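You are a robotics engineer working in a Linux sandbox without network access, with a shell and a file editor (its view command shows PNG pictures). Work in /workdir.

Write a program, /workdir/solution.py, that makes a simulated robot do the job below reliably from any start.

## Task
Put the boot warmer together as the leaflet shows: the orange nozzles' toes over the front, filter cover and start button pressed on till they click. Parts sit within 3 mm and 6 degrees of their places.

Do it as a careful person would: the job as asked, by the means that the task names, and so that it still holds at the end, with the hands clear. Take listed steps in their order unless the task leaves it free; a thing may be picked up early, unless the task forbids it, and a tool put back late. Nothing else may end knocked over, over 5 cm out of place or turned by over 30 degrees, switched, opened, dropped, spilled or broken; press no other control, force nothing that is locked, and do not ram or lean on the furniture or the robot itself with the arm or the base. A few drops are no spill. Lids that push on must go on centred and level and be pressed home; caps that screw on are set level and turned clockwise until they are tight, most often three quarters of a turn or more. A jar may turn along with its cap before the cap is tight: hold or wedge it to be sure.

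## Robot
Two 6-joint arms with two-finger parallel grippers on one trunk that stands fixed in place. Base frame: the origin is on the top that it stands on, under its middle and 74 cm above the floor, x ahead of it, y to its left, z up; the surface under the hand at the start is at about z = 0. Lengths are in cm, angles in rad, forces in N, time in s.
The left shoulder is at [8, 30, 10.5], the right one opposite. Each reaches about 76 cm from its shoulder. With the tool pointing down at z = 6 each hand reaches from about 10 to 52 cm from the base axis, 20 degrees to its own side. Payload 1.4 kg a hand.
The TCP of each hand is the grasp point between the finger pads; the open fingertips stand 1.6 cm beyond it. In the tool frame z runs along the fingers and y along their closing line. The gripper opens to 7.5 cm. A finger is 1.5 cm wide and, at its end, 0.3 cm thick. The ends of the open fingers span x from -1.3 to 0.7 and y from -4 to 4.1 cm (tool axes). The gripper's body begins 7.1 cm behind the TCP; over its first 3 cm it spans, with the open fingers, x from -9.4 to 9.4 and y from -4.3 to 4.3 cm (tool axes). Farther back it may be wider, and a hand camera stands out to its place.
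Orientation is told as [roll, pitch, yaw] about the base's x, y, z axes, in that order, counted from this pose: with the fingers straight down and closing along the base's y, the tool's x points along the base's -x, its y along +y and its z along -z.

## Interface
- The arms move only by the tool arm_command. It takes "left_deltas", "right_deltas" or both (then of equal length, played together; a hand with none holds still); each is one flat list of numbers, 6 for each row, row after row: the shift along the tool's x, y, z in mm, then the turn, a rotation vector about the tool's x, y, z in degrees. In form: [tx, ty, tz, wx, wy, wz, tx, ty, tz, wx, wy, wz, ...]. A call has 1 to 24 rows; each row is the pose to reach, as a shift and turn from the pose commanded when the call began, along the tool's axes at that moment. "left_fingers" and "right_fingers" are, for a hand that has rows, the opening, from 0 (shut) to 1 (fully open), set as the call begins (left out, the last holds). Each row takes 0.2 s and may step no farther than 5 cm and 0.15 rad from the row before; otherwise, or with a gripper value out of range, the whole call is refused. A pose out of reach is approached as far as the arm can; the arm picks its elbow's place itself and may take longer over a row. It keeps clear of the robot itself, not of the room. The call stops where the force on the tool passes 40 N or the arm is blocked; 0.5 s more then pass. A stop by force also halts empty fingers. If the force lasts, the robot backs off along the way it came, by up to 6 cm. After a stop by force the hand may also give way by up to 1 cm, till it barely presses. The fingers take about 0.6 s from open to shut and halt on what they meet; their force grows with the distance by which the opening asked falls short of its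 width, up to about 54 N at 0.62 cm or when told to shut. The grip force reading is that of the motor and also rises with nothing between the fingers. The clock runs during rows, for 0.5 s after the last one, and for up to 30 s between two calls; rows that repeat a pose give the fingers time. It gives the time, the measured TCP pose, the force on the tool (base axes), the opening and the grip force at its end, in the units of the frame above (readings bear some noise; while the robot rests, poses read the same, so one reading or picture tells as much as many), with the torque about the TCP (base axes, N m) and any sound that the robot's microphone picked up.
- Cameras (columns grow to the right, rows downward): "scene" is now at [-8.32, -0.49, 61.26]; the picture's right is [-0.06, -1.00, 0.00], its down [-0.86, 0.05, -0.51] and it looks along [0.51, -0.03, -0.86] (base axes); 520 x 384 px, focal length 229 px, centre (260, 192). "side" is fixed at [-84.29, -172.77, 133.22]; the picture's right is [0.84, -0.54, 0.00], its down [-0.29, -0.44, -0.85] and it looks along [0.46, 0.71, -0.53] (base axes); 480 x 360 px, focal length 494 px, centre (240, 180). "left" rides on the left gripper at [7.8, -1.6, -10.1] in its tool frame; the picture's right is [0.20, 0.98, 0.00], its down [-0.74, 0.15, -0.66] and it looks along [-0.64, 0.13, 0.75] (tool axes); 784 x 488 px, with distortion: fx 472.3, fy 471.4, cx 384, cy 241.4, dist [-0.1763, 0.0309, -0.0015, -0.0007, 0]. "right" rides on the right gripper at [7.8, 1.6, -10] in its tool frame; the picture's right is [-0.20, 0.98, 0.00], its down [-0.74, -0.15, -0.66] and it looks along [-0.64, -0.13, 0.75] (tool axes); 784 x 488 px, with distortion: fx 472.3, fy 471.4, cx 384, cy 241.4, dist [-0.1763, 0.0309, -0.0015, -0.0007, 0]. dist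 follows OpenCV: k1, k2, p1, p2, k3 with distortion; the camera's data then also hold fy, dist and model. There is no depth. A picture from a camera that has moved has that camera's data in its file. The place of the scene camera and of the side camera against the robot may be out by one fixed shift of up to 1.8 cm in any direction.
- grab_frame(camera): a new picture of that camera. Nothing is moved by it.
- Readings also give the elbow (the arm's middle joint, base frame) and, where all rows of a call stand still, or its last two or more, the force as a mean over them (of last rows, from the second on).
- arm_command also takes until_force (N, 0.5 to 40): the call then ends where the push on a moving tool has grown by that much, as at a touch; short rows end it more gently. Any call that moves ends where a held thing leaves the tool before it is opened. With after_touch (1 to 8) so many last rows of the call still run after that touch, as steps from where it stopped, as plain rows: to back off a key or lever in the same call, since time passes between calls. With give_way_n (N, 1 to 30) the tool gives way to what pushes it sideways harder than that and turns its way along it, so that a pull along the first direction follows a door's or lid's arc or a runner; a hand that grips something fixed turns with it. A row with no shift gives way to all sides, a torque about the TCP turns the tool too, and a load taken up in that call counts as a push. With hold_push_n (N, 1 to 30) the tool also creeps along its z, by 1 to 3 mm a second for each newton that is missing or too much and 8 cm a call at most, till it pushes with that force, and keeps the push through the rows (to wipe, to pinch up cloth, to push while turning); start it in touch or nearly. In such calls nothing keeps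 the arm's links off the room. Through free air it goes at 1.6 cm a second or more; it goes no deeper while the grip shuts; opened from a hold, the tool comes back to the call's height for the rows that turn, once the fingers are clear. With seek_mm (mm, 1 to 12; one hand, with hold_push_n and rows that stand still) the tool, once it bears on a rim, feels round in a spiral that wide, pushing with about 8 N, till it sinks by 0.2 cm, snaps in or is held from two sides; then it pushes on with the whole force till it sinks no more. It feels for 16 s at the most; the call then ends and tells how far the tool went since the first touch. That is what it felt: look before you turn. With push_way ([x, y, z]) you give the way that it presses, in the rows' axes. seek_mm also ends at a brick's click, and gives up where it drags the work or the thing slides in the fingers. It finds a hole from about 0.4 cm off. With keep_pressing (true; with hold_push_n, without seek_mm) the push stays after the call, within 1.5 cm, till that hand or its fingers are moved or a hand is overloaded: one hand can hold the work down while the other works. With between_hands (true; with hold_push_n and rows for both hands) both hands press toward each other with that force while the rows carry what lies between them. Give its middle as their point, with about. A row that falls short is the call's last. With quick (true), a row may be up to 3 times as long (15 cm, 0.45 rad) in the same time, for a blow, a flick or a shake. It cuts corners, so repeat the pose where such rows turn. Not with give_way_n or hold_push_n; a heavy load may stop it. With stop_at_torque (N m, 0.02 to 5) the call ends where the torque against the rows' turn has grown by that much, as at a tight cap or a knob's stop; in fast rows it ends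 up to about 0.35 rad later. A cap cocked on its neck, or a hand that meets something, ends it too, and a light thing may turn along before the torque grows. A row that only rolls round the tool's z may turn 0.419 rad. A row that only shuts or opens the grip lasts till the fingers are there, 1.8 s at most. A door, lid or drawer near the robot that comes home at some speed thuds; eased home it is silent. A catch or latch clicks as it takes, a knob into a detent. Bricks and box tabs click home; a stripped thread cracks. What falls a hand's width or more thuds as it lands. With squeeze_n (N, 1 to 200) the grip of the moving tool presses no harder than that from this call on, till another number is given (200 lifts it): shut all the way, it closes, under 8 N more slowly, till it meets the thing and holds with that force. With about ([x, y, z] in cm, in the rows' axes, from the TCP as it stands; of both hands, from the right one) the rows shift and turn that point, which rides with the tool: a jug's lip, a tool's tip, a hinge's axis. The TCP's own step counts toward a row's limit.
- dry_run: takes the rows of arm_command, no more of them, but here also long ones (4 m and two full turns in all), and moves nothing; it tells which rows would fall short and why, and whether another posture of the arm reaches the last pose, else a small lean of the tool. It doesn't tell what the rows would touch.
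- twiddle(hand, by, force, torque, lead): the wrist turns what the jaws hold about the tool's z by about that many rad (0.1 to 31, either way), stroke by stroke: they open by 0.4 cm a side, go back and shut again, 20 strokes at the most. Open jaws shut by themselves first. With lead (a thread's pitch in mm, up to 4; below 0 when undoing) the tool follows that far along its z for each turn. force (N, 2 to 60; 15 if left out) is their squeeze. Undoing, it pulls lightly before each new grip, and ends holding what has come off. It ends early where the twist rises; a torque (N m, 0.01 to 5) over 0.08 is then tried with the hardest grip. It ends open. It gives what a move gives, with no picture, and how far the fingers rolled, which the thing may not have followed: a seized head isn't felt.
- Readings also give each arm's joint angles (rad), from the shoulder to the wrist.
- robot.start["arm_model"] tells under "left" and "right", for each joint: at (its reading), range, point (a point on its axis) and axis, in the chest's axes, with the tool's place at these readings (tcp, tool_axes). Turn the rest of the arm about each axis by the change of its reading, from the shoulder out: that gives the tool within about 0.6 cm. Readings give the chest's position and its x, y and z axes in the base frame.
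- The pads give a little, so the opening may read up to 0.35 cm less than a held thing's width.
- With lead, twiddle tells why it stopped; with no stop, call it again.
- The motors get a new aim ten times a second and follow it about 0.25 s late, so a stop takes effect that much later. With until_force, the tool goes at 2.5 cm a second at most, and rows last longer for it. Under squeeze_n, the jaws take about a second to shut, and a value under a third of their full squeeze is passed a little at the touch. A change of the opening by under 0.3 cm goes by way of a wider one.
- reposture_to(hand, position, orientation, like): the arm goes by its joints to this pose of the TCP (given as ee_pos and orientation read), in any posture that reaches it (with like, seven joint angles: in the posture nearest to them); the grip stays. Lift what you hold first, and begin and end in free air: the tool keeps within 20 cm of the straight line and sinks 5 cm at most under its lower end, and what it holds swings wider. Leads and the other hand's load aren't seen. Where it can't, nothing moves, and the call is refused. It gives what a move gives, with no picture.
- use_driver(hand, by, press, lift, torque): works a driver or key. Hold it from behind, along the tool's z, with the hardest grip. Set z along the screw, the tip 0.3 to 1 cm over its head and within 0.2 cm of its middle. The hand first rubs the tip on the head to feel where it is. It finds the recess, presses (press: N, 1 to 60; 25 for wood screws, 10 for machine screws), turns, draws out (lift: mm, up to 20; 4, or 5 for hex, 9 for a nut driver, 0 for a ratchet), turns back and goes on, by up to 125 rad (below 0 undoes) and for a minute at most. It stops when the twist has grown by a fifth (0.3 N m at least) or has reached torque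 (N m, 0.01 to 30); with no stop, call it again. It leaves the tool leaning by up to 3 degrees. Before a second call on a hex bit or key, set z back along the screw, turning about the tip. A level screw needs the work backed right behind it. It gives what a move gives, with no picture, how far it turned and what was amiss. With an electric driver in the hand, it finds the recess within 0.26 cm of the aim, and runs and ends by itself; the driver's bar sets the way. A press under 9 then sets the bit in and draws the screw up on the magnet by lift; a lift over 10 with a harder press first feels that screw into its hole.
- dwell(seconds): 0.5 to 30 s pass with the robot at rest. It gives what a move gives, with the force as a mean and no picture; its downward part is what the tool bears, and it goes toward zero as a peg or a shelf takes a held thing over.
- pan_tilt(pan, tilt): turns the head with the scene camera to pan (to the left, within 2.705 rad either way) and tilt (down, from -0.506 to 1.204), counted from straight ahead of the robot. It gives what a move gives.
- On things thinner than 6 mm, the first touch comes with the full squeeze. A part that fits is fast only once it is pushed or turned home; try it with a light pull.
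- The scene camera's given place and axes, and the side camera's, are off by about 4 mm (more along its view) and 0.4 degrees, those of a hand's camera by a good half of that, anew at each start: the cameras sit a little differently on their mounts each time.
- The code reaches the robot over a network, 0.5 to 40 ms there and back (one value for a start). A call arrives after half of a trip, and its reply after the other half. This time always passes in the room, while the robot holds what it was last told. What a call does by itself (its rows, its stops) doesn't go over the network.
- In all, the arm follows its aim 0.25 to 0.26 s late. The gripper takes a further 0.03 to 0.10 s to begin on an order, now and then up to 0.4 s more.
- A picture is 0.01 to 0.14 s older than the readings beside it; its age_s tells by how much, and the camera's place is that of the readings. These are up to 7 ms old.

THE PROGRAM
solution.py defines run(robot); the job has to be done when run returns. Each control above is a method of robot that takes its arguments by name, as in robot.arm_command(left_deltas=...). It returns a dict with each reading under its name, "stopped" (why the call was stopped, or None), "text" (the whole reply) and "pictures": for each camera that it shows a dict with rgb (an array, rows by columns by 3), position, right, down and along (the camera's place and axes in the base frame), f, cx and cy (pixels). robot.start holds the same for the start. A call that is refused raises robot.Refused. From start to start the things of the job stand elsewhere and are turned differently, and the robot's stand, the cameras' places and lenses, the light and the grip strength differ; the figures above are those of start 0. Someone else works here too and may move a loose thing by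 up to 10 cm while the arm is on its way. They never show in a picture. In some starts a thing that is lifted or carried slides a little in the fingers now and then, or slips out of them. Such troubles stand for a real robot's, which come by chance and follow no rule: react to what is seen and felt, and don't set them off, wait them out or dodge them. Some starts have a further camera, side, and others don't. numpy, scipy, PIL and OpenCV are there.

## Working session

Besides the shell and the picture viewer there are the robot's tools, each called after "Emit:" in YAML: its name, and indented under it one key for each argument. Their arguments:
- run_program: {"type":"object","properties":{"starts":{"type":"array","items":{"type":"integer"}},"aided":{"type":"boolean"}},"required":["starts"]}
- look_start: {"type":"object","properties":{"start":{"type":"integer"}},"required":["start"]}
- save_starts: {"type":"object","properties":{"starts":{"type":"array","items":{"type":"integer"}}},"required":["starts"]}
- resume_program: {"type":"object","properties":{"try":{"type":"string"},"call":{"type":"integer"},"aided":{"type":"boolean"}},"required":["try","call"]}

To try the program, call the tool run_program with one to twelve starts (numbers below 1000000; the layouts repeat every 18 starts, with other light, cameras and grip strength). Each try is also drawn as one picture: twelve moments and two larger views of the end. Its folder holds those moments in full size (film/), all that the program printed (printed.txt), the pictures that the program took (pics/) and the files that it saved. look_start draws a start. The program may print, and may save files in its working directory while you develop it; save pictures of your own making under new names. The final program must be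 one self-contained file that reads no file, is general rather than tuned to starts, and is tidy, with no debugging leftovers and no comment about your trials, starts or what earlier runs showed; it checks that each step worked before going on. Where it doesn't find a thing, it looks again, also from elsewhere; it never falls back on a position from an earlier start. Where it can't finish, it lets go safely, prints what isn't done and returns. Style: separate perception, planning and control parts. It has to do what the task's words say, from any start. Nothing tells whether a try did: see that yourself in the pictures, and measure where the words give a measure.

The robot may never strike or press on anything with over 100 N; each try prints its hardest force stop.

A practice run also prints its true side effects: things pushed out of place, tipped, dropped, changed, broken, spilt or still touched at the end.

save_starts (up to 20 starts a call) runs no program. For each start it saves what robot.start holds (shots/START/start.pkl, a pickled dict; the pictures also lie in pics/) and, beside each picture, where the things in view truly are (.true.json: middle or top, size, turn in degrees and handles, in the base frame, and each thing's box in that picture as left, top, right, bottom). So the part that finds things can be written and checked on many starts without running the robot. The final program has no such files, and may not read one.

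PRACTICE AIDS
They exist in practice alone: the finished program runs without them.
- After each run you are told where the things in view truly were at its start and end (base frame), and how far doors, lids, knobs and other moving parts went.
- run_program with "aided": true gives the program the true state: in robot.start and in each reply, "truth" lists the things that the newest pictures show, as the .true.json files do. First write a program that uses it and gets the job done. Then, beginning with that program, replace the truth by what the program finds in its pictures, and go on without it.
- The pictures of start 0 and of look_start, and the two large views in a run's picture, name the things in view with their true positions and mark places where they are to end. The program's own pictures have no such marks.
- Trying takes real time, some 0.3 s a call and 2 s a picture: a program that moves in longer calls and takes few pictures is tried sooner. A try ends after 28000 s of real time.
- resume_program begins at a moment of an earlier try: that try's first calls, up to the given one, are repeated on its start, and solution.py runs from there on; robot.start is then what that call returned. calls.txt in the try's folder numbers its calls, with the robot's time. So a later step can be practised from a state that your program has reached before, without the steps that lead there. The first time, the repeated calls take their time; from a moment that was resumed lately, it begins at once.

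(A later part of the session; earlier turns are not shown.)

```bash
cd /workdir; cat > truth.py <<'E'
import json,glob,pickle,numpy as np
def things(s):
    out=[]
    for f in sorted(glob.glob(f'/workdir/shots/{s}/pics/*.true.json')):
        for t in json.load(open(f))['things']:
            if not any(t['name']==o['name'] and t['centre']==o['centre'] for o in out): out.append(t)
    return out
if __name__=='__main__':
    for s in range(18):
        T=things(s); d=pickle.load(open(f'shots/{s}/start.pkl','rb'))
        print(s,len(T),list(d['pictures']),d['pictures']['scene']['position'],d['pictures']['scene']['f'],d['head pan, tilt'],d['left_ee_pos'],d['right_ee_pos'],d['chest position'])
        print('   ',' '.join(f"{''.join(w[0] for w in t['name'].split())}({t['centre'][0]:.0f},{t['centre'][1]:.0f}"+(f",{t['yaw']:.0f}" if t['size'][0]!=t['size'][1] else '')+")" for t in sorted(T,key=lambda t:t['name'])), set(t['foot_top_z'][0] for t in T))
E
python3 truth.py
```

```text
0 16 ['scene', 'right', 'left', 'side'] [-8.32 -0.49 61.26] 228.9 [-0.063, 1.038] [39.71, 29.64, 11.24] [39.94, -29.68, 11.91] [-0.01, -0.0, 10.5]
    af(30,-28) bwb(32,-10,-169) cc(50,-35) dp(35,8,-3) fc(40,-51,95) lgt(46,23) lgt(8,15) lgt(17,-39) lgt(50,-42) obn(24,17,-104) obn(30,-44,-95) sbt(25,36) sbt(23,-29) sb(24,23) tgn(38,19) tgn(36,-38) {0.0}
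1 16 ['scene', 'right', 'left', 'side'] [-8.23  2.76 61.81] 199.0 [0.342, 0.97] [39.75, 29.65, 11.32] [39.78, -29.64, 12.01] [-0.01, -0.0, 10.49]
    af(20,1) bwb(34,18,167) cc(48,1) dp(41,39,-2) fc(44,-22,173) lgt(46,48) lgt(15,62) lgt(48,-5) lgt(35,2) obn(21,42,-68) obn(26,-15,-104) sbt(34,65) sbt(31,-21) sb(26,57) tgn(23,51) tgn(42,-7) {0.0}
2 16 ['scene', 'right', 'left', 'side'] [-7.85 -1.04 61.77] 217.5 [-0.127, 0.974] [39.53, 29.62, 11.79] [39.54, -29.65, 12.45] [0.03, -0.01, 10.5]
    af(30,-32) bwb(16,1,-85) cc(26,-42) dp(35,1,84) fc(35,-42,-87) lgt(47,6) lgt(20,24) lgt(21,-20) lgt(40,-52) obn(30,23,-83) obn(38,-32,-76) sbt(37,41) sbt(56,-33) sb(22,32) tgn(38,33) tgn(40,-21) {0.0}
3 16 ['scene', 'right', 'left', 'side'] [-7.85  0.91 61.77] 227.9 [0.11, 0.974] [39.58, 29.61, 13.08] [39.71, -29.61, 13.04] [0.01, 0.02, 10.51]
    af(22,-15) bwb(26,3,157) cc(49,-24) dp(38,27,0) fc(25,-32,-9) lgt(17,26) lgt(45,48) lgt(44,-16) lgt(28,-24) obn(21,37,-99) obn(39,-24,-100) sbt(13,48) sbt(43,-44) sb(29,38) tgn(36,37) tgn(34,-16) {0.0}
4 16 ['scene', 'right', 'left', 'side'] [-8.17 -0.22 61.38] 250.7 [-0.03, 1.023] [39.83, 29.69, 11.26] [39.89, -29.62, 11.9] [0.0, 0.01, 10.5]
    af(18,-8) bwb(40,7,-91) cc(58,-26) dp(38,28,0) fc(19,-26,-24) lgt(48,36) lgt(22,20) lgt(43,-14) lgt(29,-39) obn(22,36,-113) obn(42,-24,-50) sbt(55,51) sbt(45,-39) sb(32,43) tgn(37,35) tgn(34,-16) {0.0}
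5 16 ['scene', 'right', 'left', 'side'] [-9.25 -2.29 60.75] 206.0 [-0.328, 1.107] [39.39, 29.65, 11.42] [18.82, -63.09, 11.84] [0.02, -0.0, 10.48]
    af(30,-50) bwb(28,-21,7) cc(57,-55) dp(38,-5,4) fc(20,-64,-37) lgt(44,7) lgt(15,11) lgt(17,-40) lgt(32,-38) obn(28,7,-88) obn(38,-56,105) sbt(14,-3) sbt(44,-36) sb(30,15) tgn(39,15) tgn(40,-45) {0.0}
6 16 ['scene', 'right', 'left', 'side'] [-8.68  1.14 60.99] 238.1 [0.154, 1.073] [39.59, 29.65, 11.28] [39.91, -29.58, 11.89] [0.0, 0.01, 10.5]
    af(33,-16) bwb(19,4,80) cc(15,-23) dp(32,26,-2) fc(23,-28,13) lgt(61,42) lgt(33,53) lgt(52,-33) lgt(41,1) obn(25,35,-95) obn(41,-28,-97) sbt(42,14) sbt(41,-37) sb(30,41) tgn(38,40) tgn(41,-6) {0.0}
7 16 ['scene', 'right', 'left', 'side'] [-8.33  0.99 61.29] 264.9 [0.129, 1.035] [40.04, 29.62, 10.21] [39.86, -29.65, 11.9] [0.01, 0.0, 10.5]
    af(19,-16) bwb(36,6,-90) cc(22,-28) dp(38,29,0) fc(38,-38,-93) lgt(12,13) lgt(26,50) lgt(18,4) lgt(11,-6) obn(18,35,-98) obn(30,-23,-30) sbt(46,44) sbt(49,-18) sb(34,42) tgn(46,38) tgn(40,-18) {0.0}
8 16 ['scene', 'right', 'left', 'side'] [-8.12  0.88 61.47] 207.9 [0.112, 1.011] [39.83, 29.64, 11.2] [39.82, -29.62, 11.89] [0.01, -0.0, 10.5]
    af(33,-15) bwb(28,5,97) cc(39,-31) dp(48,27,-4) fc(26,-39,20) lgt(5,13) lgt(12,46) lgt(12,-13) lgt(44,4) obn(34,36,-88) obn(46,-16,-66) sbt(20,38) sbt(56,-31) sb(27,44) tgn(35,42) tgn(44,-8) {0.0}
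9 16 ['scene', 'right', 'left', 'side'] [-8.33 -1.34 61.34] 195.5 [-0.173, 1.028] [39.87, 29.6, 11.27] [39.77, -29.7, 11.96] [-0.01, -0.01, 10.49]
    af(16,-25) bwb(34,-10,-91) cc(6,-7) dp(34,12,-1) fc(20,-49,-4) lgt(17,31) lgt(2,16) lgt(40,-32) lgt(42,-45) obn(30,21,-66) obn(34,-39,-85) sbt(40,23) sbt(31,-51) sb(31,35) tgn(21,24) tgn(30,-32) {0.0}
10 16 ['scene', 'right', 'left', 'side'] [-9.03  2.55 60.99] 235.6 [0.351, 1.073] [39.79, 29.59, 12.66] [39.7, -29.74, 12.55] [-0.02, 0.01, 10.51]
    af(36,-8) bwb(31,13,30) cc(59,-7) dp(27,37,-1) fc(35,-23,-174) lgt(8,48) lgt(46,62) lgt(12,-8) lgt(45,-13) obn(28,46,-61) obn(30,-14,-73) sbt(13,55) sbt(47,-23) sb(17,49) tgn(47,46) tgn(47,-6) {0.0}
11 16 ['scene', 'right', 'left', 'side'] [-7.79  0.27 61.77] 221.9 [0.033, 0.974] [39.24, 29.63, 11.37] [39.84, -29.63, 11.9] [0.0, -0.0, 10.5]
    af(23,-26) bwb(34,-3,-89) cc(49,-40) dp(16,-8,-103) fc(42,-40,94) lgt(49,35) lgt(50,43) lgt(49,-17) lgt(51,-49) obn(23,25,-55) obn(26,-34,-104) sbt(51,25) sbt(44,-30) sb(38,30) tgn(38,36) tgn(35,-24) {0.0}
12 16 ['scene', 'right', 'left', 'side'] [-8.22  1.35 61.44] 240.3 [0.171, 1.014] [18.76, 62.99, 11.65] [39.93, -29.63, 11.91] [0.01, 0.01, 10.51]
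    af(25,-4) bwb(35,16,-91) cc(15,16) dp(38,37,0) fc(34,-22,17) lgt(58,56) lgt(52,45) lgt(48,10) lgt(42,-3) obn(18,39,-108) obn(39,-13,-115) sbt(49,24) sbt(14,-4) sb(39,55) tgn(33,47) tgn(33,-4) {0.0}
13 16 ['scene', 'right', 'left', 'side'] [-8.65 -0.7  60.97] 224.5 [-0.096, 1.077] [39.67, 29.57, 11.55] [39.93, -29.62, 12.21] [-0.0, 0.0, 10.5]
    af(15,-16) bwb(31,-4,-90) cc(26,-38) dp(20,18,0) fc(16,-46,83) lgt(42,37) lgt(29,41) lgt(44,-12) lgt(9,-6) obn(22,25,-94) obn(38,-29,105) sbt(39,19) sbt(4,-16) sb(30,26) tgn(35,27) tgn(28,-24) {0.0}
14 16 ['scene', 'right', 'left', 'side'] [-8.51 -0.97 61.13] 260.0 [-0.129, 1.056] [39.39, 29.64, 11.7] [39.79, -29.65, 12.28] [-0.0, -0.01, 10.5]
    af(13,-24) bwb(23,-7,167) cc(40,-45) dp(33,12,-5) fc(25,-49,67) lgt(47,22) lgt(22,36) lgt(28,-24) lgt(46,-52) obn(26,21,-94) obn(32,-37,-96) sbt(39,20) sbt(40,-26) sb(12,17) tgn(37,30) tgn(30,-30) {0.0}
15 16 ['scene', 'right', 'left', 'side'] [-7.97 -2.13 61.89] 259.4 [-0.26, 0.96] [39.37, 29.58, 11.26] [39.87, -29.66, 11.88] [-0.01, -0.0, 10.49]
    af(17,-24) bwb(35,-14,-89) cc(11,-42) dp(45,18,98) fc(31,-57,126) lgt(50,-2) lgt(20,-6) lgt(44,-39) lgt(21,-34) obn(14,9,-122) obn(34,-43,124) sbt(15,19) sbt(56,-42) sb(36,18) tgn(22,17) tgn(35,-34) {0.0}
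16 16 ['scene', 'right', 'left', 'side'] [-8.92 -2.77 61.17] 231.1 [-0.372, 1.051] [39.73, 29.59, 10.9] [19.23, -62.7, 12.07] [-0.01, -0.01, 10.5]
    af(20,-45) bwb(39,-23,-86) cc(25,-60) dp(38,-3,0) fc(42,-59,-25) lgt(46,8) lgt(53,19) lgt(49,-50) lgt(14,-33) obn(29,5,152) obn(29,-53,-78) sbt(8,-9) sbt(12,-47) sb(36,20) tgn(37,13) tgn(37,-44) {0.0}
17 16 ['scene', 'right', 'left', 'side'] [-8.7  -1.69 61.07] 233.2 [-0.227, 1.063] [39.63, 29.64, 11.23] [39.83, -29.59, 11.88] [0.01, -0.02, 10.49]
    af(28,-35) bwb(29,-15,176) cc(43,-54) dp(27,8,9) fc(25,-51,170) lgt(39,21) lgt(9,8) lgt(35,-45) lgt(49,-27) obn(22,20,157) obn(42,-37,-92) sbt(57,26) sbt(51,-53) sb(32,27) tgn(41,32) tgn(37,-30) {0.0}
```

View /workdir/runs/002_start7/pics/000_scene.png

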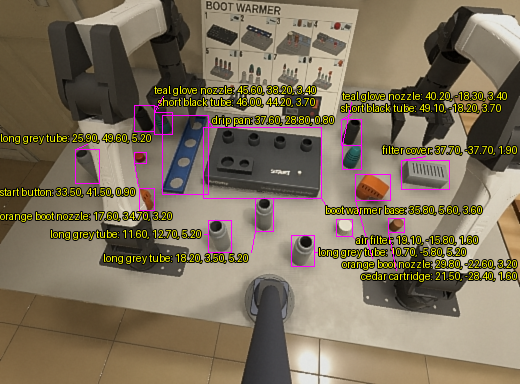

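View /workdir/shots/7/pics/000_right.png

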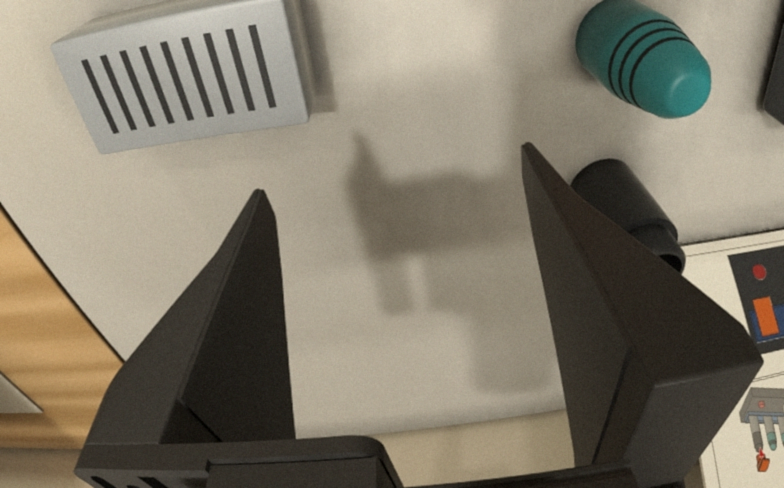

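View /workdir/shots/7/pics/000_left.png

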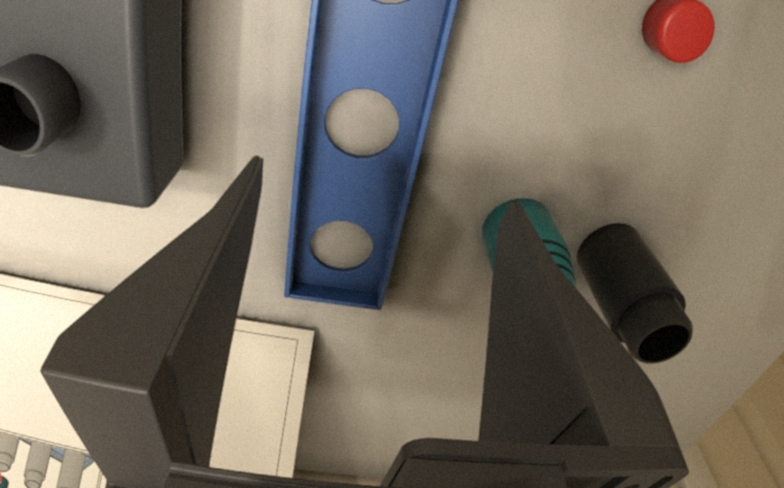

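```bash
cd /workdir; cat > solution.py <<'E'
import numpy as np, os, sys, time
from scipy.spatial.transform import Rotation as Rot
R0=np.diag([-1.,1,-1])
def rot(o): return Rot.from_euler('xyz',o).as_matrix()@R0
def run(robot):
    print(os.getcwd(), sys.path, [a for a in dir(robot) if not a.startswith('_')])
    def show(r):
        print({k:v for k,v in r.items() if k not in('pictures','text','arm_model','truth')}, list(r.get('pictures',{})))
        print(r['text']); print('--')
    def go(h,p,o):
        try:
            r=robot.reposture_to(hand=h,position=p,orientation=o); show(r)
        except robot.Refused as e: print('refused',e)
    show(robot.arm_command(left_deltas=[0,0,-40,0,0,0,0,0,-80,0,0,0,0,0,-120,0,0,0],right_deltas=[0,0,-40,0,0,0,0,0,-80,0,0,0,0,0,-120,0,0,0]))
    print(robot.dry_run(left_deltas=[0,0,-400,0,0,0]))
    print(robot.dry_run(left_deltas=[0,0,-10,0,0,0]))
    go('left',[36,12,30],[0,-0.3,-0.3])
    show(robot.grab_frame(camera='left'))
    go('left',[44,14,24],[0,-0.3,-0.15])
    robot.grab_frame(camera='left')
    go('left',[46,2,24],[0,-0.3,-0.3])
    robot.grab_frame(camera='left')
    go('left',[44,14,32],[0,-0.5,-0.15])
    robot.grab_frame(camera='left')
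    go('left',[46,2,32],[0,-0.5,-0.3])
    robot.grab_frame(camera='left')
    go('left',[32,8,20],[0,0.0,-0.3])
    robot.grab_frame(camera='left')
    go('left',[25,8,20],[0,0.3,-0.3])
    robot.grab_frame(camera='left')
    go('left',[25,35,25],[0,0.3,0])
    robot.grab_frame(camera='left')
    go('right',[22,-22,18],[0,0.0,0])
    robot.grab_frame(camera='right')
    show(robot.pan_tilt(pan=0,tilt=1.1))
E
```

```text
(no output)
```

Emit:
run_program:
  starts: [7]

```text
start 7: the program ran to its end; ended at 2 s after 22 calls; force stops 0; side effects: none; picture: runs/003_start7/film.png
truly, at the start (base frame, cm): boot warmer base middle [35.8, 5.6, 3.6], turned -90.0 degrees; drip pan middle [37.6, 28.8, 0.8], turned 0.0 degrees; long grey tube middle [11.6, 12.7, 5.2], turned -112.0 degrees; long grey tube middle [25.9, 49.6, 5.2], turned -22.0 degrees; long grey tube middle [18.2, 3.5, 5.2], turned -48.0 degrees; long grey tube middle [10.7, -5.8, 5.2], turned -57.0 degrees; short black tube middle [46.0, 44.2, 3.7], turned 9.0 degrees; orange boot nozzle middle [17.6, 34.7, 3.2], turned -98.0 degrees; teal glove nozzle middle [45.6, 38.2, 3.4], turned -93.0 degrees; short black tube middle [49.1, -18.2, 3.7], turned 51.0 degrees; orange boot nozzle middle [29.8, -22.6, 3.2], turned -30.0 degrees; teal glove nozzle middle [40.2, -18.3, 3.4], turned 130.0 degrees; air filter middle [19.1, -15.8, 1.6], turned -73.0 degrees; cedar cartridge middle [21.5, -28.4, 1.6], turned 90.0 degrees; filter cover middle [37.7, -37.7, 1.9], turned -93.0 degrees; start button middle [33.5, 41.5, 0.9], turned 3.0 degrees
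truly, at the end (base frame, cm): boot warmer base middle [35.8, 5.6, 3.6], turned -90.0 degrees; drip pan middle [37.6, 28.8, 0.8], turned 0.0 degrees; long grey tube middle [11.6, 12.7, 5.2], turned -112.0 degrees; long grey tube middle [25.9, 49.6, 5.2], turned -22.0 degrees; long grey tube middle [18.2, 3.5, 5.2], turned -48.0 degrees; long grey tube middle [10.7, -5.8, 5.2], turned -57.0 degrees; short black tube middle [46.0, 44.2, 3.7], turned 9.0 degrees; orange boot nozzle middle [17.6, 34.7, 3.2], turned -98.0 degrees; teal glove nozzle middle [45.6, 38.2, 3.4], turned -93.0 degrees; short black tube middle [49.1, -18.2, 3.7], turned 51.0 degrees; orange boot nozzle middle [29.8, -22.6, 3.2], turned -30.0 degrees; teal glove nozzle middle [40.2, -18.3, 3.4], turned 130.0 degrees; air filter middle [19.1, -15.8, 1.6], turned -73.0 degrees; cedar cartridge middle [21.5, -28.4, 1.6], turned 90.0 degrees; filter cover middle [37.7, -37.7, 1.9], turned -93.0 degrees; start button middle [33.5, 41.5, 0.9], turned 3.0 degrees
, 1.0, 0.0], [0.0, 0.0, 1.0]]
head pan, tilt: [0.129, 1.035]
--
{'stopped': None, 'text': 'left hand would fall short: row 1 (row 1: joint 4 at its end (1 is at the shoulder); short by 39.2 cm and 0.0 rad; no clear posture reaches the last pose from here)', 'left hand would fall short': 'row 1 (row 1: joint 4 at its end (1 is at the shoulder); short by 39.2 cm and 0.0 rad; no clear posture reaches the last pose from here)', 'pictures': {}}
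{'stopped': None, 'text': 'every row is in reach', 'every row is in reach': '', 'pictures': {}}
refused it found no way there; nothing moved
{'stopped': None, 'taken': ''} ['left']
taken
--
refused it found no way there; nothing moved
refused it found no way there; nothing moved
refused it found no way there; nothing moved
refused it found no way there; nothing moved
refused it found no way there; nothing moved
refused it found no way there; nothing moved
refused it found no way there; nothing moved
refused it found no way there; nothing moved
{'stopped': None, 'time': 2.0, 'left_ee_pos': [40.6, 29.6, 14.08], 'left_orientation': [-0.007, -0.028, 0.0], 'left_wrist_force': [-3.2, 0.2, -1.6], 'left_torque': [0.01, -0.21, 0.02], 'left_opening': 7.5, 'left_grip_force': 0.0, 'left_joint angles': [0.007, 0.449, 0.0, 1.206, 1.461, 1.564, 0.007], 'left_elbow': [19.39, 29.91, 34.29], 'right_ee_pos': [40.12, -29.64, 14.46], 'right_orientation': [0.007, 0.018, -0.003], 'right_wrist_force': [-2.8, 0.2, -1.2], 'right_torque': [-0.01, -0.06, 0.0], 'right_opening': 7.5, 'right_grip_force': 0.0, 'right_joint angles': [0.007, 0.476, 0.0, 1.157, 1.525, 1.564, 0.009], 'right_elbow': [20.1, -29.9, 34.0], 'chest position': [0.01, 0.0, 10.5], 'chest axes': [[1.0, 0.0, 0.0], [0.0, 1.0, 0.0], [0.0, 0.0, 1.0]], 'head pan, tilt': [0.0, 1.098]} []
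time: 2.0
left_ee_pos: [40.6, 29.6, 14.08]
left_orientation: [-0.007, -0.028, 0.0]
left_wrist_force: [-3.2, 0.2, -1.6]
left_torque: [0.01, -0.21, 0.02]
left_opening: 7.5
left_grip_force: 0.0
left_joint angles: [0.007, 0.449, 0.0, 1.206, 1.461, 1.564, 0.007]
left_elbow: [19.39, 29.91, 34.29]
right_ee_pos: [40.12, -29.64, 14.46]
right_orientation: [0.007, 0.018, -0.003]
right_wrist_force: [-2.8, 0.2, -1.2]
right_torque: [-0.01, -0.06, 0.0]
right_opening: 7.5
right_grip_force: 0.0
right_joint angles: [0.007, 0.476, 0.0, 1.157, 1.525, 1.564, 0.009]
right_elbow: [20.1, -29.9, 34.0]
chest position: [0.01, 0.0, 10.5]
chest axes: [[1.0, 0.0, 0.0], [0.0, 1.0, 0.0], [0.0, 0.0, 1.0]]
head pan, tilt: [0.0, 1.098]
--
```

```bash
cd /workdir; ls runs/003_start7 runs/003_start7/*/; head -c 3000 runs/003_start7/printed.txt; cat runs/003_start7/calls.txt
```

```text
runs/003_start7:
calls.txt
film
film.png
pics
printed.txt
solution.py

runs/003_start7/film/:
00_0s.png
01_0s.png
02_0s.png
03_0s.png
04_0s.png
05_0s.png
06_2s.png
07_2s.png
08_2s.png
09_2s.png
10_2s.png
11_2s.png

runs/003_start7/pics/:
000_left.json
000_left.png
000_right.json
000_right.png
000_scene.json
000_scene.png
000_side.json
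000_side.png
005_left.json
005_left.png
007_left.json
007_left.png
009_left.json
009_left.png
011_left.json
011_left.png
013_left.json
013_left.png
015_left.json
015_left.png
017_left.json
017_left.png
019_left.json
019_left.png
021_right.json
021_right.png
{'stopped': None, 'time': 0.8, 'left_ee_pos': [40.58, 29.65, 14.06], 'left_orientation': [-0.007, -0.026, 0.0], 'left_wrist_force': [-9.5, -0.7, -6.5], 'left_torque': [-0.02, -0.31, 0.02], 'left_opening': 7.5, 'left_grip_force': 0.0, 'left_joint angles': [0.007, 0.449, 0.0, 1.206, 1.461, 1.564, 0.007], 'left_elbow': [19.5, 29.9, 34.31], 'right_ee_pos': [40.09, -29.64, 14.46], 'right_orientation': [0.005, 0.019, -0.003], 'right_wrist_force': [-3.5, -1.1, -1.5], 'right_torque': [0.01, -0.07, -0.02], 'right_opening': 7.5, 'right_grip_force': 0.1, 'right_joint angles': [0.007, 0.476, 0.0, 1.157, 1.527, 1.564, 0.009], 'right_elbow': [20.1, -29.9, 34.0], 'right hand out of reach, approached as far as the arm can': 'row 1 (row 1: joint 4 at its end (1 is at the shoulder); short by 1.8 cm and 0.0 rad)', "left joints allow a turn about the tool's z of": [2.094, -2.094], "right joints allow a turn about the tool's z of": [2.094, -2.094], 'chest position': [0.01, 0.0, 10.5], 'chest axes': [[1.0, 0.0, 0.0], [0.0, 1.0, 0.0], [0.0, 0.0, 1.0]], 'head pan, tilt': [0.129, 1.035]} []
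time: 0.8
left_ee_pos: [40.58, 29.65, 14.06]
left_orientation: [-0.007, -0.026, 0.0]
left_wrist_force: [-9.5, -0.7, -6.5]
left_torque: [-0.02, -0.31, 0.02]
left_opening: 7.5
left_grip_force: 0.0
left_joint angles: [0.007, 0.449, 0.0, 1.206, 1.461, 1.564, 0.007]
left_elbow: [19.5, 29.9, 34.31]
right_ee_pos: [40.09, -29.64, 14.46]
right_orientation: [0.005, 0.019, -0.003]
right_wrist_force: [-3.5, -1.1, -1.5]
right_torque: [0.01, -0.07, -0.02]
right_opening: 7.5
right_grip_force: 0.1
right_joint angles: [0.007, 0.476, 0.0, 1.157, 1.527, 1.564, 0.009]
right_elbow: [20.1, -29.9, 34.0]
right hand out of reach, approached as far as the arm can: row 1 (row 1: joint 4 at its end (1 is at the shoulder); short by 1.8 cm and 0.0 rad)
left joints allow a turn about the tool's z of: [2.094, -2.094]
right joints allow a turn about the tool's z of: [2.094, -2.094]
chest position: [0.01, 0.0, 10.5]
chest axes: [[1.0, 0.0, 0.0], [0.0, 1.0, 0.0], [0.0, 0.0, 1.0]]
head pan, tilt: [0.129, 1.035]
--
{'stopped': None, 'text': 'left hand would fall short: row 1 (row 1: joint 4 at its end (1 is at the shoulder); short by 39.2 cm and 0.0 rad; no clear posture reaches the last pose from here)', 'left hand would fall short': 'row 1 (row 1: joint 4 at its end (1 is at the shoulder); short by 39.2 cm and 0.0 rad; no clear posture reaches the last pose from here)', 'pictures': {}}
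{'stopped': None, 'text': 'every row is in reach', 'every row is in reach': '', 'pictures': {}}
refused it 1 0.8 s arm_command
2 0.8 s dry_run
3 0.8 s dry_run
4 0.8 s grab_frame
5 0.8 s grab_frame
6 0.8 s grab_frame
7 0.8 s grab_frame
8 0.8 s grab_frame
9 0.9 s grab_frame
10 0.9 s grab_frame
11 0.9 s grab_frame
12 0.9 s grab_frame
13 2.0 s pan_tilt
```

```bash
mkdir -p /workdir/dev; cd /workdir/dev; cat > kin.py <<'E'
import numpy as np
from scipy.spatial.transform import Rotation as Rot
R0=np.diag([-1.,1,-1])
def rot(o): return Rot.from_euler('xyz',o).as_matrix()@R0
def eul(R): return Rot.from_matrix(R@R0).as_euler('xyz')
def rv(v): return Rot.from_rotvec(v).as_matrix()
def logR(R): return Rot.from_matrix(R).as_rotvec()
def Rz(a): c,s=np.cos(a),np.sin(a); return np.array([[c,-s,0],[s,c,0],[0,0,1.]])
def Ry(a): c,s=np.cos(a),np.sin(a); return np.array([[c,0,s],[0,1.,0],[-s,0,c]])
def Rx(a): c,s=np.cos(a),np.sin(a); return np.array([[1.,0,0],[0,c,-s],[0,s,c]])
def poe(m,q7,chest=np.array([0,0,10.5])):
    R=np.eye(3);p=np.zeros(3)
    for i in range(7):
        a=np.array(m['axis'][i])
        if not a.any(): continue
        Ri=rv(a/np.linalg.norm(a)*(q7[i]-m['at'][i])); pt=np.array(m['point'][i])
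        p=p+R@(pt-Ri@pt); R=R@Ri
    return R@np.array(m['tcp'])+p+chest, R@np.array(m['tool_axes']).T
# canonical angles: pan, upper arm lean from vertical, forearm lean, hand lean, side, roll
L1,L2,L3,L4,OFF=26.40,25.22,7.39,16.63,4.40
def fk(h,q):
    s=1 if h=='right' else -1
    pan=s*q[0]; a1=q[1]; a2=a1+q[2]+D2; a3=a1+q[2]+q[3]+D3
    B=Rz(pan); o=np.array([6,-30.*s,10.5])
    u=lambda a:np.array([np.sin(a),0,np.cos(a)])
    W=o+B@(np.array([2.,0,0])+L1*u(a1)+L2*u(a2)+L3*u(a3))
    R=B@Ry(a3)@Rx(s*(q[4]-np.pi/2))@Rz(s*q[5])
    return W+L4*R[:,2]+OFF*R[:,0],R
D2=-0.24024; D3=0.0
def ik(h,p,R):
    s=1 if h=='right' else -1
    W=p-L4*R[:,2]-OFF*R[:,0]-np.array([6,-30.*s,10.5])
    pan=np.arctan2(W[1],W[0]); M=Rz(-pan)@R
    side=-np.arcsin(M[1,2]); a3=np.arctan2(M[0,2],M[2,2])%(2*np.pi); roll=np.arctan2(M[1,0],M[1,1])
    r=np.hypot(W[0],W[1])-2-L3*np.sin(a3); z=W[2]-L3*np.cos(a3)
    c=(r*r+z*z-L1*L1-L2*L2)/(2*L1*L2)
    if abs(c)>1: return None
    e=np.arccos(c); a1=np.arctan2(r,z)-np.arctan2(L2*np.sin(e),L1+L2*np.cos(e))
    q2=e-D2
    return np.array([s*pan,a1,q2,a3-a1-q2-D3,np.pi/2+s*side,s*roll])
LO=np.array([-2.58309,-1.53589,0.03491,-1.53589,0.03491,-2.05949]);HI=np.array([3.01942,2.05949,3.05433,1.53589,3.10669,2.05949])
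def margin(q): return -1 if q is None else min((q-LO).min(),(HI-q).min())
def q6(q7): return np.array([q7[0],q7[1],*q7[3:]])
def q7(q): return [q[0],q[1],0,*q[2:]]
if __name__=='__main__':
    import pickle
    for st in (0,5,12):
      d=pickle.load(open(f'/workdir/shots/{st}/start.pkl','rb'))
      for h in('left','right'):
        m=d['arm_model'][h]
        P=np.array(m['point']); at=m['at']
        v=P[3]-P[1]; w=P[4]-P[3]
        print('a1',np.arctan2(np.hypot(*v[:2]),v[2])-at[1],'d2',np.arctan2(np.hypot(*w[:2]),w[2])-at[1]-at[3],np.linalg.norm(v),np.linalg.norm(w))
        for k in range(3):
            q=q6(at)+(np.random.randn(6)*0.4 if k else 0)
            p,R=poe(m,q7(q)); p2,R2=fk(h,q)
            print(h,np.round(p-p2,2),np.round(np.degrees(logR(R@R2.T)),2),np.round(ik(h,p2,R2)-q,4))
        q=q6(d[h+'_joint angles']);p2,R2=fk(h,q)
        print(' read',np.round(d[h+'_ee_pos']-p2,2),np.round(np.degrees(logR(rot(d[h+'_orientation'])@R2.T)),2))
E
python3 kin.py
```

```text
a1 -0.00011783337266563221 d2 -0.24017682588822664 26.402458218885606 25.22496778987042
left [ 0. -0. -0.] [ 0. -0. -0.] [-0. -0.  0. -0.  0. -0.]
left [ 0.   -0.   -0.01] [ 0. -0. -0.] [-0.  0.  0. -0.  0.  0.]
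left [-0. -0. -0.] [-0. -0. -0.] [ 0. -0.  0. -0.  0.  0.]
 read [0.05 0.02 0.05] [ 0.09 -0.14  0.11]
a1 0.00013118012319790484 d2 -0.2402118488416316 26.403630432196252 25.21714099575921
right [ 0.01 -0.   -0.01] [ 0. -0.  0.] [-0. -0.  0. -0.  0. -0.]
right [ 0.01 -0.   -0.01] [ 0. -0.  0.] [-0. -0.  0. -0.  0. -0.]
right [ 0.   -0.   -0.01] [ 0. -0.  0.] [ 0. -0.  0. -0.  0. -0.]
 read [-0.03 -0.    0.  ] [0.02 0.09 0.11]
a1 0.0001024927704347256 d2 -0.2398857626822175 26.407551950152442 25.219304114110685
left [ 0.    0.01 -0.01] [ 0.  0. -0.] [ 0.  0. -0. -0.  0.  0.]
left [ 0.02  0.   -0.01] [0.   0.   0.01] [ 0.  0. -0.  0.  0.  0.]
left [ 0.01  0.01 -0.01] [ 0.01 -0.    0.  ] [ 0.  0. -0.  0.  0.  0.]
 read [0.   0.   0.01] [-0.03 -0.08 -0.11]
a1 -0.00016777046510191296 d2 -0.2401048533956105 26.403761095722707 25.231924223094836
right [ 0.   -0.   -0.01] [ 0.01 -0.   -0.  ] [ 0. -0.  0.  0.  0.  0.]
right [ 0.01 -0.01 -0.01] [ 0.01  0.   -0.  ] [-0.  0.  0.  0.  0. -0.]
right [ 0.   -0.01 -0.  ] [ 0.01 -0.01 -0.  ] [ 0. -0.  0.  0.  0.  0.]
 read [ 0.02 -0.02  0.02] [-0.1  -0.01  0.12]
a1 -6.403923468567552e-06 d2 -0.24019529450170385 26.40172911004126 25.225455397276775
left [ 0.  0. -0.] [ 0.  0. -0.] [ 0.  0.  0. -0.  0.  0.]
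left [-0.    0.   -0.01] [-0.  0. -0.] [ 0. -0.  0. -0.  0.  0.]
left [ 0.  0. -0.] [ 0.  0. -0.] [ 0. -0.  0. -0.  0.  0.]
 read [-0.01 -0.02  0.  ] [-0.02 -0.03 -0.01]
a1 -4.9934343038904316e-05 d2 -0.23985151083645517 26.408093456362955 25.217267893251247
right [ 0.01  0.   -0.01] [-0. -0.  0.] [-0.  0.  0. -0.  0. -0.]
right [ 0.01 -0.   -0.01] [-0. -0.  0.] [-0. -0.  0.  0.  0.  0.]
right [-0.    0.   -0.01] [-0.  0.  0.] [-0.  0.  0.  0.  0.  0.]
 read [ 0.01  0.01 -0.  ] [ 0.03 -0.03 -0.  ]
```

```bash
cd /workdir/dev; cat > ws.py <<'E'
from kin import *
for roll in (0,1.57):
  print('roll',roll,' zmin-zmax by radius from pan axis')
  rs=list(range(8,66,4))
  print('tilt '+' '.join(f'{r:6d}' for r in rs))
  for t in (-30,-15,0,10,20,30,40,50,60,75,90):
    row=[]
    for r in rs:
        R=Ry(-np.radians(t))@R0@Rz(roll)
        zs=[z for z in range(0,60) if margin(ik('left',np.array([6.+r,30,z]),R))>0.06]
        row.append(f'{zs[0]:3d}-{zs[-1]:<2d}' if zs else '   -  ')
    print(f'{t:4d} '+' '.join(row))
E
python3 ws.py
cd /workdir; python3 -c "
import cv2,numpy as np
a=cv2.imread('shots/15/pics/000_scene.png')[20:190,230:400]
b=cv2.imread('shots/12/pics/000_scene.png')[20:190,350:520]
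c=cv2.imread('shots/7/pics/000_side.png')[70:240,160:330]
cv2.imwrite('v/a.png',cv2.resize(np.hstack([a,b,c]),None,fx=3.5,fy=3.5,interpolation=cv2.INTER_CUBIC))"
```

```text
roll 0  zmin-zmax by radius from pan axis
tilt      8     12     16     20     24     28     32     36     40     44     48     52     56     60     64
 -30   0-8    0-8    0-8    0-6    0-4    0-1     -      -      -      -      -      -      -      -      -  
 -15   0-10   0-11   0-11   0-11   0-10   0-9    0-6    0-3     -      -      -      -      -      -      -  
   0   0-12   0-14   0-15   0-16   0-16   0-15   0-14   0-12   0-9    0-5     -      -      -      -      -  
  10   0-13   0-16   0-18   0-19   0-20   0-20   0-19   0-18   0-16   0-13   0-8     -      -      -      -  
  20   0-15   0-19   0-21   0-23   0-24   0-24   0-24   0-23   0-22   0-19   0-15   0-10    -      -      -  
  30   0-17   0-22   0-25   0-27   0-28   0-29   0-29   0-28   0-27   0-25   0-22   0-17   0-11   0-1     -  
  40   7-21   0-26   0-29   0-32   0-33   0-34   0-34   0-33   0-32   0-30   0-28   0-24   0-19   0-12   0-2 
  50    -     9-31   2-35   2-37   0-38   0-39   0-39   0-39   0-37   0-36   0-33   0-30   0-26   0-21   0-14
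  60    -      -    11-40   5-42   5-43   2-44   0-44   0-43   0-42   0-40   0-38   0-35   0-32   0-28   0-22
  75    -      -    20-49  15-50  11-51  10-51   7-51   0-50   0-49   0-47   0-45   0-43   0-40   0-37   0-32
  90    -      -      -    24-57  16-57  16-57  15-57   9-56   9-55   7-54   5-52   2-50   0-48   0-44   0-41
roll 1.57  zmin-zmax by radius from pan axis
tilt      8     12     16     20     24     28     32     36     40     44     48     52     56     60     64
 -30   0-6    0-6    0-6    0-5    0-4    0-2     -      -      -      -      -      -      -      -      -  
 -15   0-8    0-9    0-10   0-10   0-10   0-9    0-8    0-5    0-2     -      -      -      -      -      -  
   0   0-9    0-12   0-14   0-15   0-16   0-16   0-15   0-14   0-12   0-10   0-5     -      -      -      -  
  10   0-10   0-14   0-17   0-19   0-20   0-21   0-21   0-20   0-19   0-17   0-13   0-9     -      -      -  
  20   0-9    0-16   0-20   0-23   0-24   0-25   0-26   0-25   0-25   0-23   0-20   0-17   0-11   0-0     -  
  30   0-5    0-17   0-24   0-27   0-29   0-30   0-31   0-31   0-30   0-29   0-27   0-24   0-19   0-12   0-1 
  40   0-3    1-13   2-27   2-32   0-34   0-36   0-37   0-37   0-36   0-35   0-33   0-30   0-26   0-20   0-13
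  50   0-4    2-6    4-29   5-37   4-40   1-41   0-42   0-42   0-41   0-40   0-38   0-35   0-32   0-27   0-22
  60   0-5    3-5    6-28   8-43   8-46   7-47   1-48   0-47   0-46   0-45   0-43   0-40   0-37   0-34   0-29
  75   0-7    0-7    9-15  16-52  15-55  14-55  11-55   4-54   2-53   0-52   0-50   0-48   0-45   0-42   0-38
  90   0-9    0-10   0-8   25-59  21-59  21-59  19-59  13-59  13-59  12-58  10-57   7-54   2-52   0-49   0-45
```

View /workdir/v/a.png

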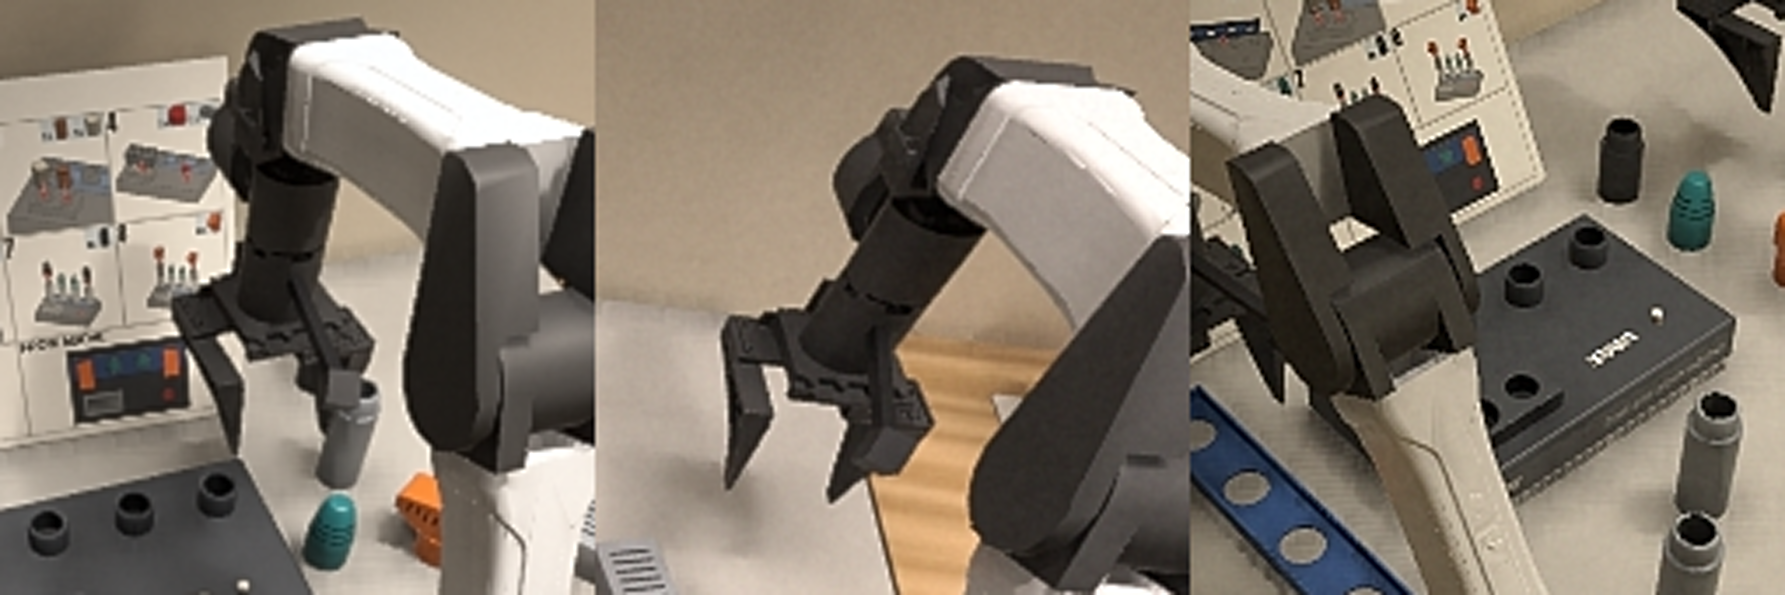

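```bash
cd /workdir/dev; cat > ex.py <<'E'
from kin import *
import pickle
class Arm:
    def __init__(s,robot,h):
        s.robot,s.h=robot,h; s.r=robot.start; s.log=[]
        s.p,s.R=s.meas()
    def meas(s): return np.array(s.r[s.h+'_ee_pos']),rot(s.r[s.h+'_orientation'])
    def rows(s,poses,**kw):
        for i in range(0,len(poses),24):
            d=[]
            for p,R in poses[i:i+24]:
                d+=list(s.R.T@(p-s.p)*10)+list(np.degrees(logR(s.R.T@R)))
            s.r=s.robot.arm_command(**{s.h+'_deltas':[float(x) for x in d]},**kw)
            s.p,s.R=p,R
            s.report()
    def report(s):
        p,R=s.meas(); r=s.r
        qc=ik(s.h,s.p,s.R)
        ex={k:v for k,v in r.items() if not k.startswith(('left_','right_','chest','head','left joints','right joints')) and k not in('text','pictures','truth','time','stopped')}
        print(f"{r['time']:.1f} cmd",np.round(s.p,2),'err',np.round(p-s.p,2),np.round(np.degrees(logR(R@s.R.T)),1),'dq',np.round(q6(r[s.h+'_joint angles'])-qc,3),'F',r[s.h+'_wrist_force'],r[s.h+'_opening'],r['stopped'] or '',ex or '')
    def goto(s,p,R,step=2.5,hold=1,**kw):
        p=np.array(p,float)
        a=ik(s.h,s.p,s.R); b=ik(s.h,p,R)
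        if margin(b)<0.02: print('UNREACH',p,b); return False
        n=1
        while True:
            P=[fk(s.h,a+(b-a)*t) for t in np.linspace(0,1,n+1)]
            if all(np.linalg.norm(x[0]-y[0])<step and np.linalg.norm(logR(x[1].T@y[1]))<0.12 for x,y in zip(P,P[1:])): break
            n+=1
        s.rows(P[1:]+[P[-1]]*hold,**kw); return True
    def line(s,p,R=None,step=1.0,hold=1,**kw):
        p=np.array(p,float); R=s.R if R is None else R
        w=logR(R@s.R.T)
        n=max(1,int(np.ceil(np.linalg.norm(p-s.p)/step)),int(np.ceil(np.linalg.norm(w)/0.1)))
        s.rows([(s.p+(p-s.p)*t,rv(w*t)@s.R) for t in np.linspace(0,1,n+1)[1:]]+[(p,R)]*hold,**kw)
    def grip(s,o,n=4,**kw):
        s.rows([(s.p,s.R)]*n,**{s.h+'_fingers':o},**kw)
    def pic(s,tag='',cam=None):
        r=s.robot.grab_frame(camera=cam or s.h)
        s.log.append(dict(tag=tag,pic=r['pictures'][cam or s.h],r={k:v for k,v in s.r.items() if k!='pictures'},cmd=(s.p,s.R),truth=r.get('truth')))
        pickle.dump(s.log,open(f'log_{s.h}.pkl','wb'))
        return r
    def aim(s,p,tilt,yaw=None,roll=0):
        if yaw is None: yaw=np.degrees(np.arctan2(p[1]-(30 if s.h=='left' else -30),p[0]-6))
        return Rz(np.radians(yaw))@Ry(-np.radians(tilt))@R0@Rz(np.radians(roll))
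    def at(s,p,tilt,yaw=None,roll=0,**kw): return s.goto(p,s.aim(p,tilt,yaw,roll),**kw)
E
cd /workdir; cat > solution.py <<'E'
import sys; sys.path.insert(0,'/workdir/dev')
from ex import *
def run(robot):
    L=Arm(robot,'left');R=Arm(robot,'right')
    L.grip(1,2); R.grip(1,2)
    L.at([40,30,24],30); R.at([40,-30,24],30)
    L.at([46,14,26],50,0); L.pic('leaf')
    L.at([48,2,26],50,-10); L.pic('leaf')
    L.at([52,14,33],55,0); L.pic('leaf')
    L.at([52,2,33],55,-10); L.pic('leaf')
    L.at([48,8,17],35,-10); L.pic('leaf')
    L.at([38,8,20],20); L.pic('base')
    L.at([34,12,14],10); L.pic('base')
    L.at([30,0,13],10); L.pic('base')
    L.at([30,0,20],25); L.pic('base')
    L.at([22,8,18],20); L.pic('tubes')
    L.at([24,35,14],10); L.pic('orange')
    L.at([40,30,20],20); L.pic('pan')
    R.at([30,-24,14],10); R.pic('orange')
    R.at([22,-22,12],0); R.pic('filter')
    R.at([42,-20,14],30); R.pic('teal')
    R.at([38,-36,9],30); R.pic('cover')
    R.at([32,-30,25],30)
    R.at([35,-5,25],80,90); 
    L.at([35,10,28],70,-90); L.pic('hand'); R.pic('hand'); R.pic('scene','scene')
E
```

```text
(no output)
```

Emit:
run_program:
  starts: [7]

```text
start 7: the program ran to its end; ended at 47 s after 41 calls; force stops 0; side effects: none; picture: runs/004_start7/film.png
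truly, at the start (base frame, cm): boot warmer base middle [35.8, 5.6, 3.6], turned -90.0 degrees; drip pan middle [37.6, 28.8, 0.8], turned 0.0 degrees; long grey tube middle [11.6, 12.7, 5.2], turned -112.0 degrees; long grey tube middle [25.9, 49.6, 5.2], turned -22.0 degrees; long grey tube middle [18.2, 3.5, 5.2], turned -48.0 degrees; long grey tube middle [10.7, -5.8, 5.2], turned -57.0 degrees; short black tube middle [46.0, 44.2, 3.7], turned 9.0 degrees; orange boot nozzle middle [17.6, 34.7, 3.2], turned -98.0 degrees; teal glove nozzle middle [45.6, 38.2, 3.4], turned -93.0 degrees; short black tube middle [49.1, -18.2, 3.7], turned 51.0 degrees; orange boot nozzle middle [29.8, -22.6, 3.2], turned -30.0 degrees; teal glove nozzle middle [40.2, -18.3, 3.4], turned 130.0 degrees; air filter middle [19.1, -15.8, 1.6], turned -73.0 degrees; cedar cartridge middle [21.5, -28.4, 1.6], turned 90.0 degrees; filter cover middle [37.7, -37.7, 1.9], turned -93.0 degrees; start button middle [33.5, 41.5, 0.9], turned 3.0 degrees
truly, at the end (base frame, cm): boot warmer base middle [35.8, 5.6, 3.6], turned -90.0 degrees; drip pan middle [37.6, 28.8, 0.8], turned 0.0 degrees; long grey tube middle [11.6, 12.7, 5.2], turned -112.0 degrees; long grey tube middle [25.9, 49.6, 5.2], turned -22.0 degrees; long grey tube middle [18.2, 3.5, 5.2], turned -48.0 degrees; long grey tube middle [10.7, -5.8, 5.2], turned -57.0 degrees; short black tube middle [46.0, 44.2, 3.7], turned 9.0 degrees; orange boot nozzle middle [17.6, 34.7, 3.2], turned -98.0 degrees; teal glove nozzle middle [45.6, 38.2, 3.4], turned -93.0 degrees; short black tube middle [49.1, -18.2, 3.7], turned 51.0 degrees; orange boot nozzle middle [29.8, -22.6, 3.2], turned -30.0 degrees; teal glove nozzle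 middle [40.2, -18.3, 3.4], turned 130.0 degrees; air filter middle [19.1, -15.8, 1.6], turned -73.0 degrees; cedar cartridge middle [21.5, -28.4, 1.6], turned 90.0 degrees; filter cover middle [37.7, -37.7, 1.9], turned -93.0 degrees; start button middle [33.5, 41.5, 0.9], turned 3.0 degrees
.9, 0.5, -2.8] 7.5  
8.0 cmd [46. 14. 26.] err [-0.12 -0.07 -0.05] [ 0.1  0.1 -0.1] dq [ 0.003 -0.004  0.006  0.     0.002  0.001] F [-6.9, 5.5, -7.1] 7.5  
9.7 cmd [48.  2. 26.] err [ 0.26 -0.12  0.31] [-0.1 -0.2  0.1] dq [-0.002  0.017 -0.037  0.016 -0.001 -0.001] F [-3.1, 3.2, -3.0] 7.5  
11.6 cmd [52. 14. 33.] err [ 0.11 -0.09  0.07] [-0.2 -0.3  0.4] dq [ 0.003  0.003 -0.005 -0.003  0.008  0.007] F [-2.6, 1.4, -2.5] 7.5  
UNREACH [52.  2. 33.] None
14.0 cmd [48.  8. 17.] err [ 0.04  0.17 -0.14] [ 0.5  0.2 -0. ] dq [-0.002  0.004 -0.003  0.005  0.003 -0.005] F [5.1, -2.1, 1.3] 7.5  
15.7 cmd [38.  8. 20.] err [ 0.11 -0.04 -0.21] [0.1 0.1 0.4] dq [-0.     0.005  0.001 -0.003  0.003  0.007] F [1.7, -0.6, 1.1] 7.5  
17.2 cmd [34. 12. 14.] err [-0.14 -0.    0.02] [ 0.2  0.5 -0.1] dq [ 0.001  0.004 -0.007  0.011 -0.002  0.   ] F [4.2, -2.9, 1.8] 7.5  
19.1 cmd [30.  0. 13.] err [-0.17  0.17  0.32] [-0.4 -0.3  0.2] dq [-0.001 -0.018  0.015 -0.005  0.     0.005] F [-0.7, 1.2, -0.1] 7.5  
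20.5 cmd [30.  0. 20.] err [ 0.01  0.21 -0.13] [0.7 0.1 0.2] dq [-0.001  0.001  0.001  0.007  0.007  0.002] F [1.3, -1.5, 1.8] 7.5  
22.2 cmd [22.  8. 18.] err [ 0.1   0.12 -0.21] [0.3 0.1 0.5] dq [-0.005  0.     0.007 -0.002  0.002  0.003] F [1.5, -1.5, 1.4] 7.5  
25.7 cmd [24. 35. 14.] err [ 0.1  -0.02  0.07] [ 0.1 -0.3 -0.7] dq [ 0.004 -0.001 -0.003 -0.001 -0.002 -0.009] F [1.3, 0.0, 1.0] 7.5  
28.1 cmd [40. 30. 20.] err [ 0.19  0.08 -0.18] [ 0.  -0.2  0.2] dq [-0.002  0.003  0.004 -0.01   0.002  0.002] F [-1.3, -0.6, -3.8] 7.5  
30.2 cmd [ 30. -24.  14.] err [ 0.07 -0.03 -0.  ] [ 0.2  0.1 -0.2] dq [-0.006  0.004 -0.004  0.003 -0.005 -0.002] F [2.3, 0.1, 0.8] 7.5  
31.7 cmd [ 22. -22.  12.] err [0.31 0.09 0.02] [ 0.1 -0.2 -0.1] dq [-0.003  0.01  -0.008 -0.005  0.    -0.003] F [1.5, 0.0, -0.5] 7.5  
34.2 cmd [ 42. -20.  14.] err [-0.4   0.01  0.26] [-0.1  0.3  0.2] dq [ 0.003 -0.011 -0.     0.015  0.     0.   ] F [-2.4, -0.4, -0.7] 7.5  
36.6 cmd [ 38. -36.   9.] err [-0.11  0.06  0.07] [-0.   0.3  0.1] dq [ 0.002 -0.002 -0.004  0.011  0.002 -0.   ] F [3.2, -0.5, 0.6] 7.5  
38.9 cmd [ 32. -30.  25.] err [ 0.29 -0.09 -0.14] [ 0.1  0.  -0.1] dq [-0.005  0.007  0.001 -0.008 -0.004  0.   ] F [0.1, -0.6, -0.4] 7.5  
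42.8 cmd [35. -5. 25.] err [ 0.   -0.13  0.29] [-0.1 -0.1 -0.7] dq [-0.002 -0.01  -0.003  0.004  0.008  0.007] F [5.0, -0.7, 3.4] 7.5  
46.5 cmd [35. 10. 28.] err [ 0.09  0.11 -0.26] [0.2 0.4 0.7] dq [-0.003 -0.007  0.016 -0.017  0.007  0.018] F [2.1, 0.7, 1.2] 7.5
```

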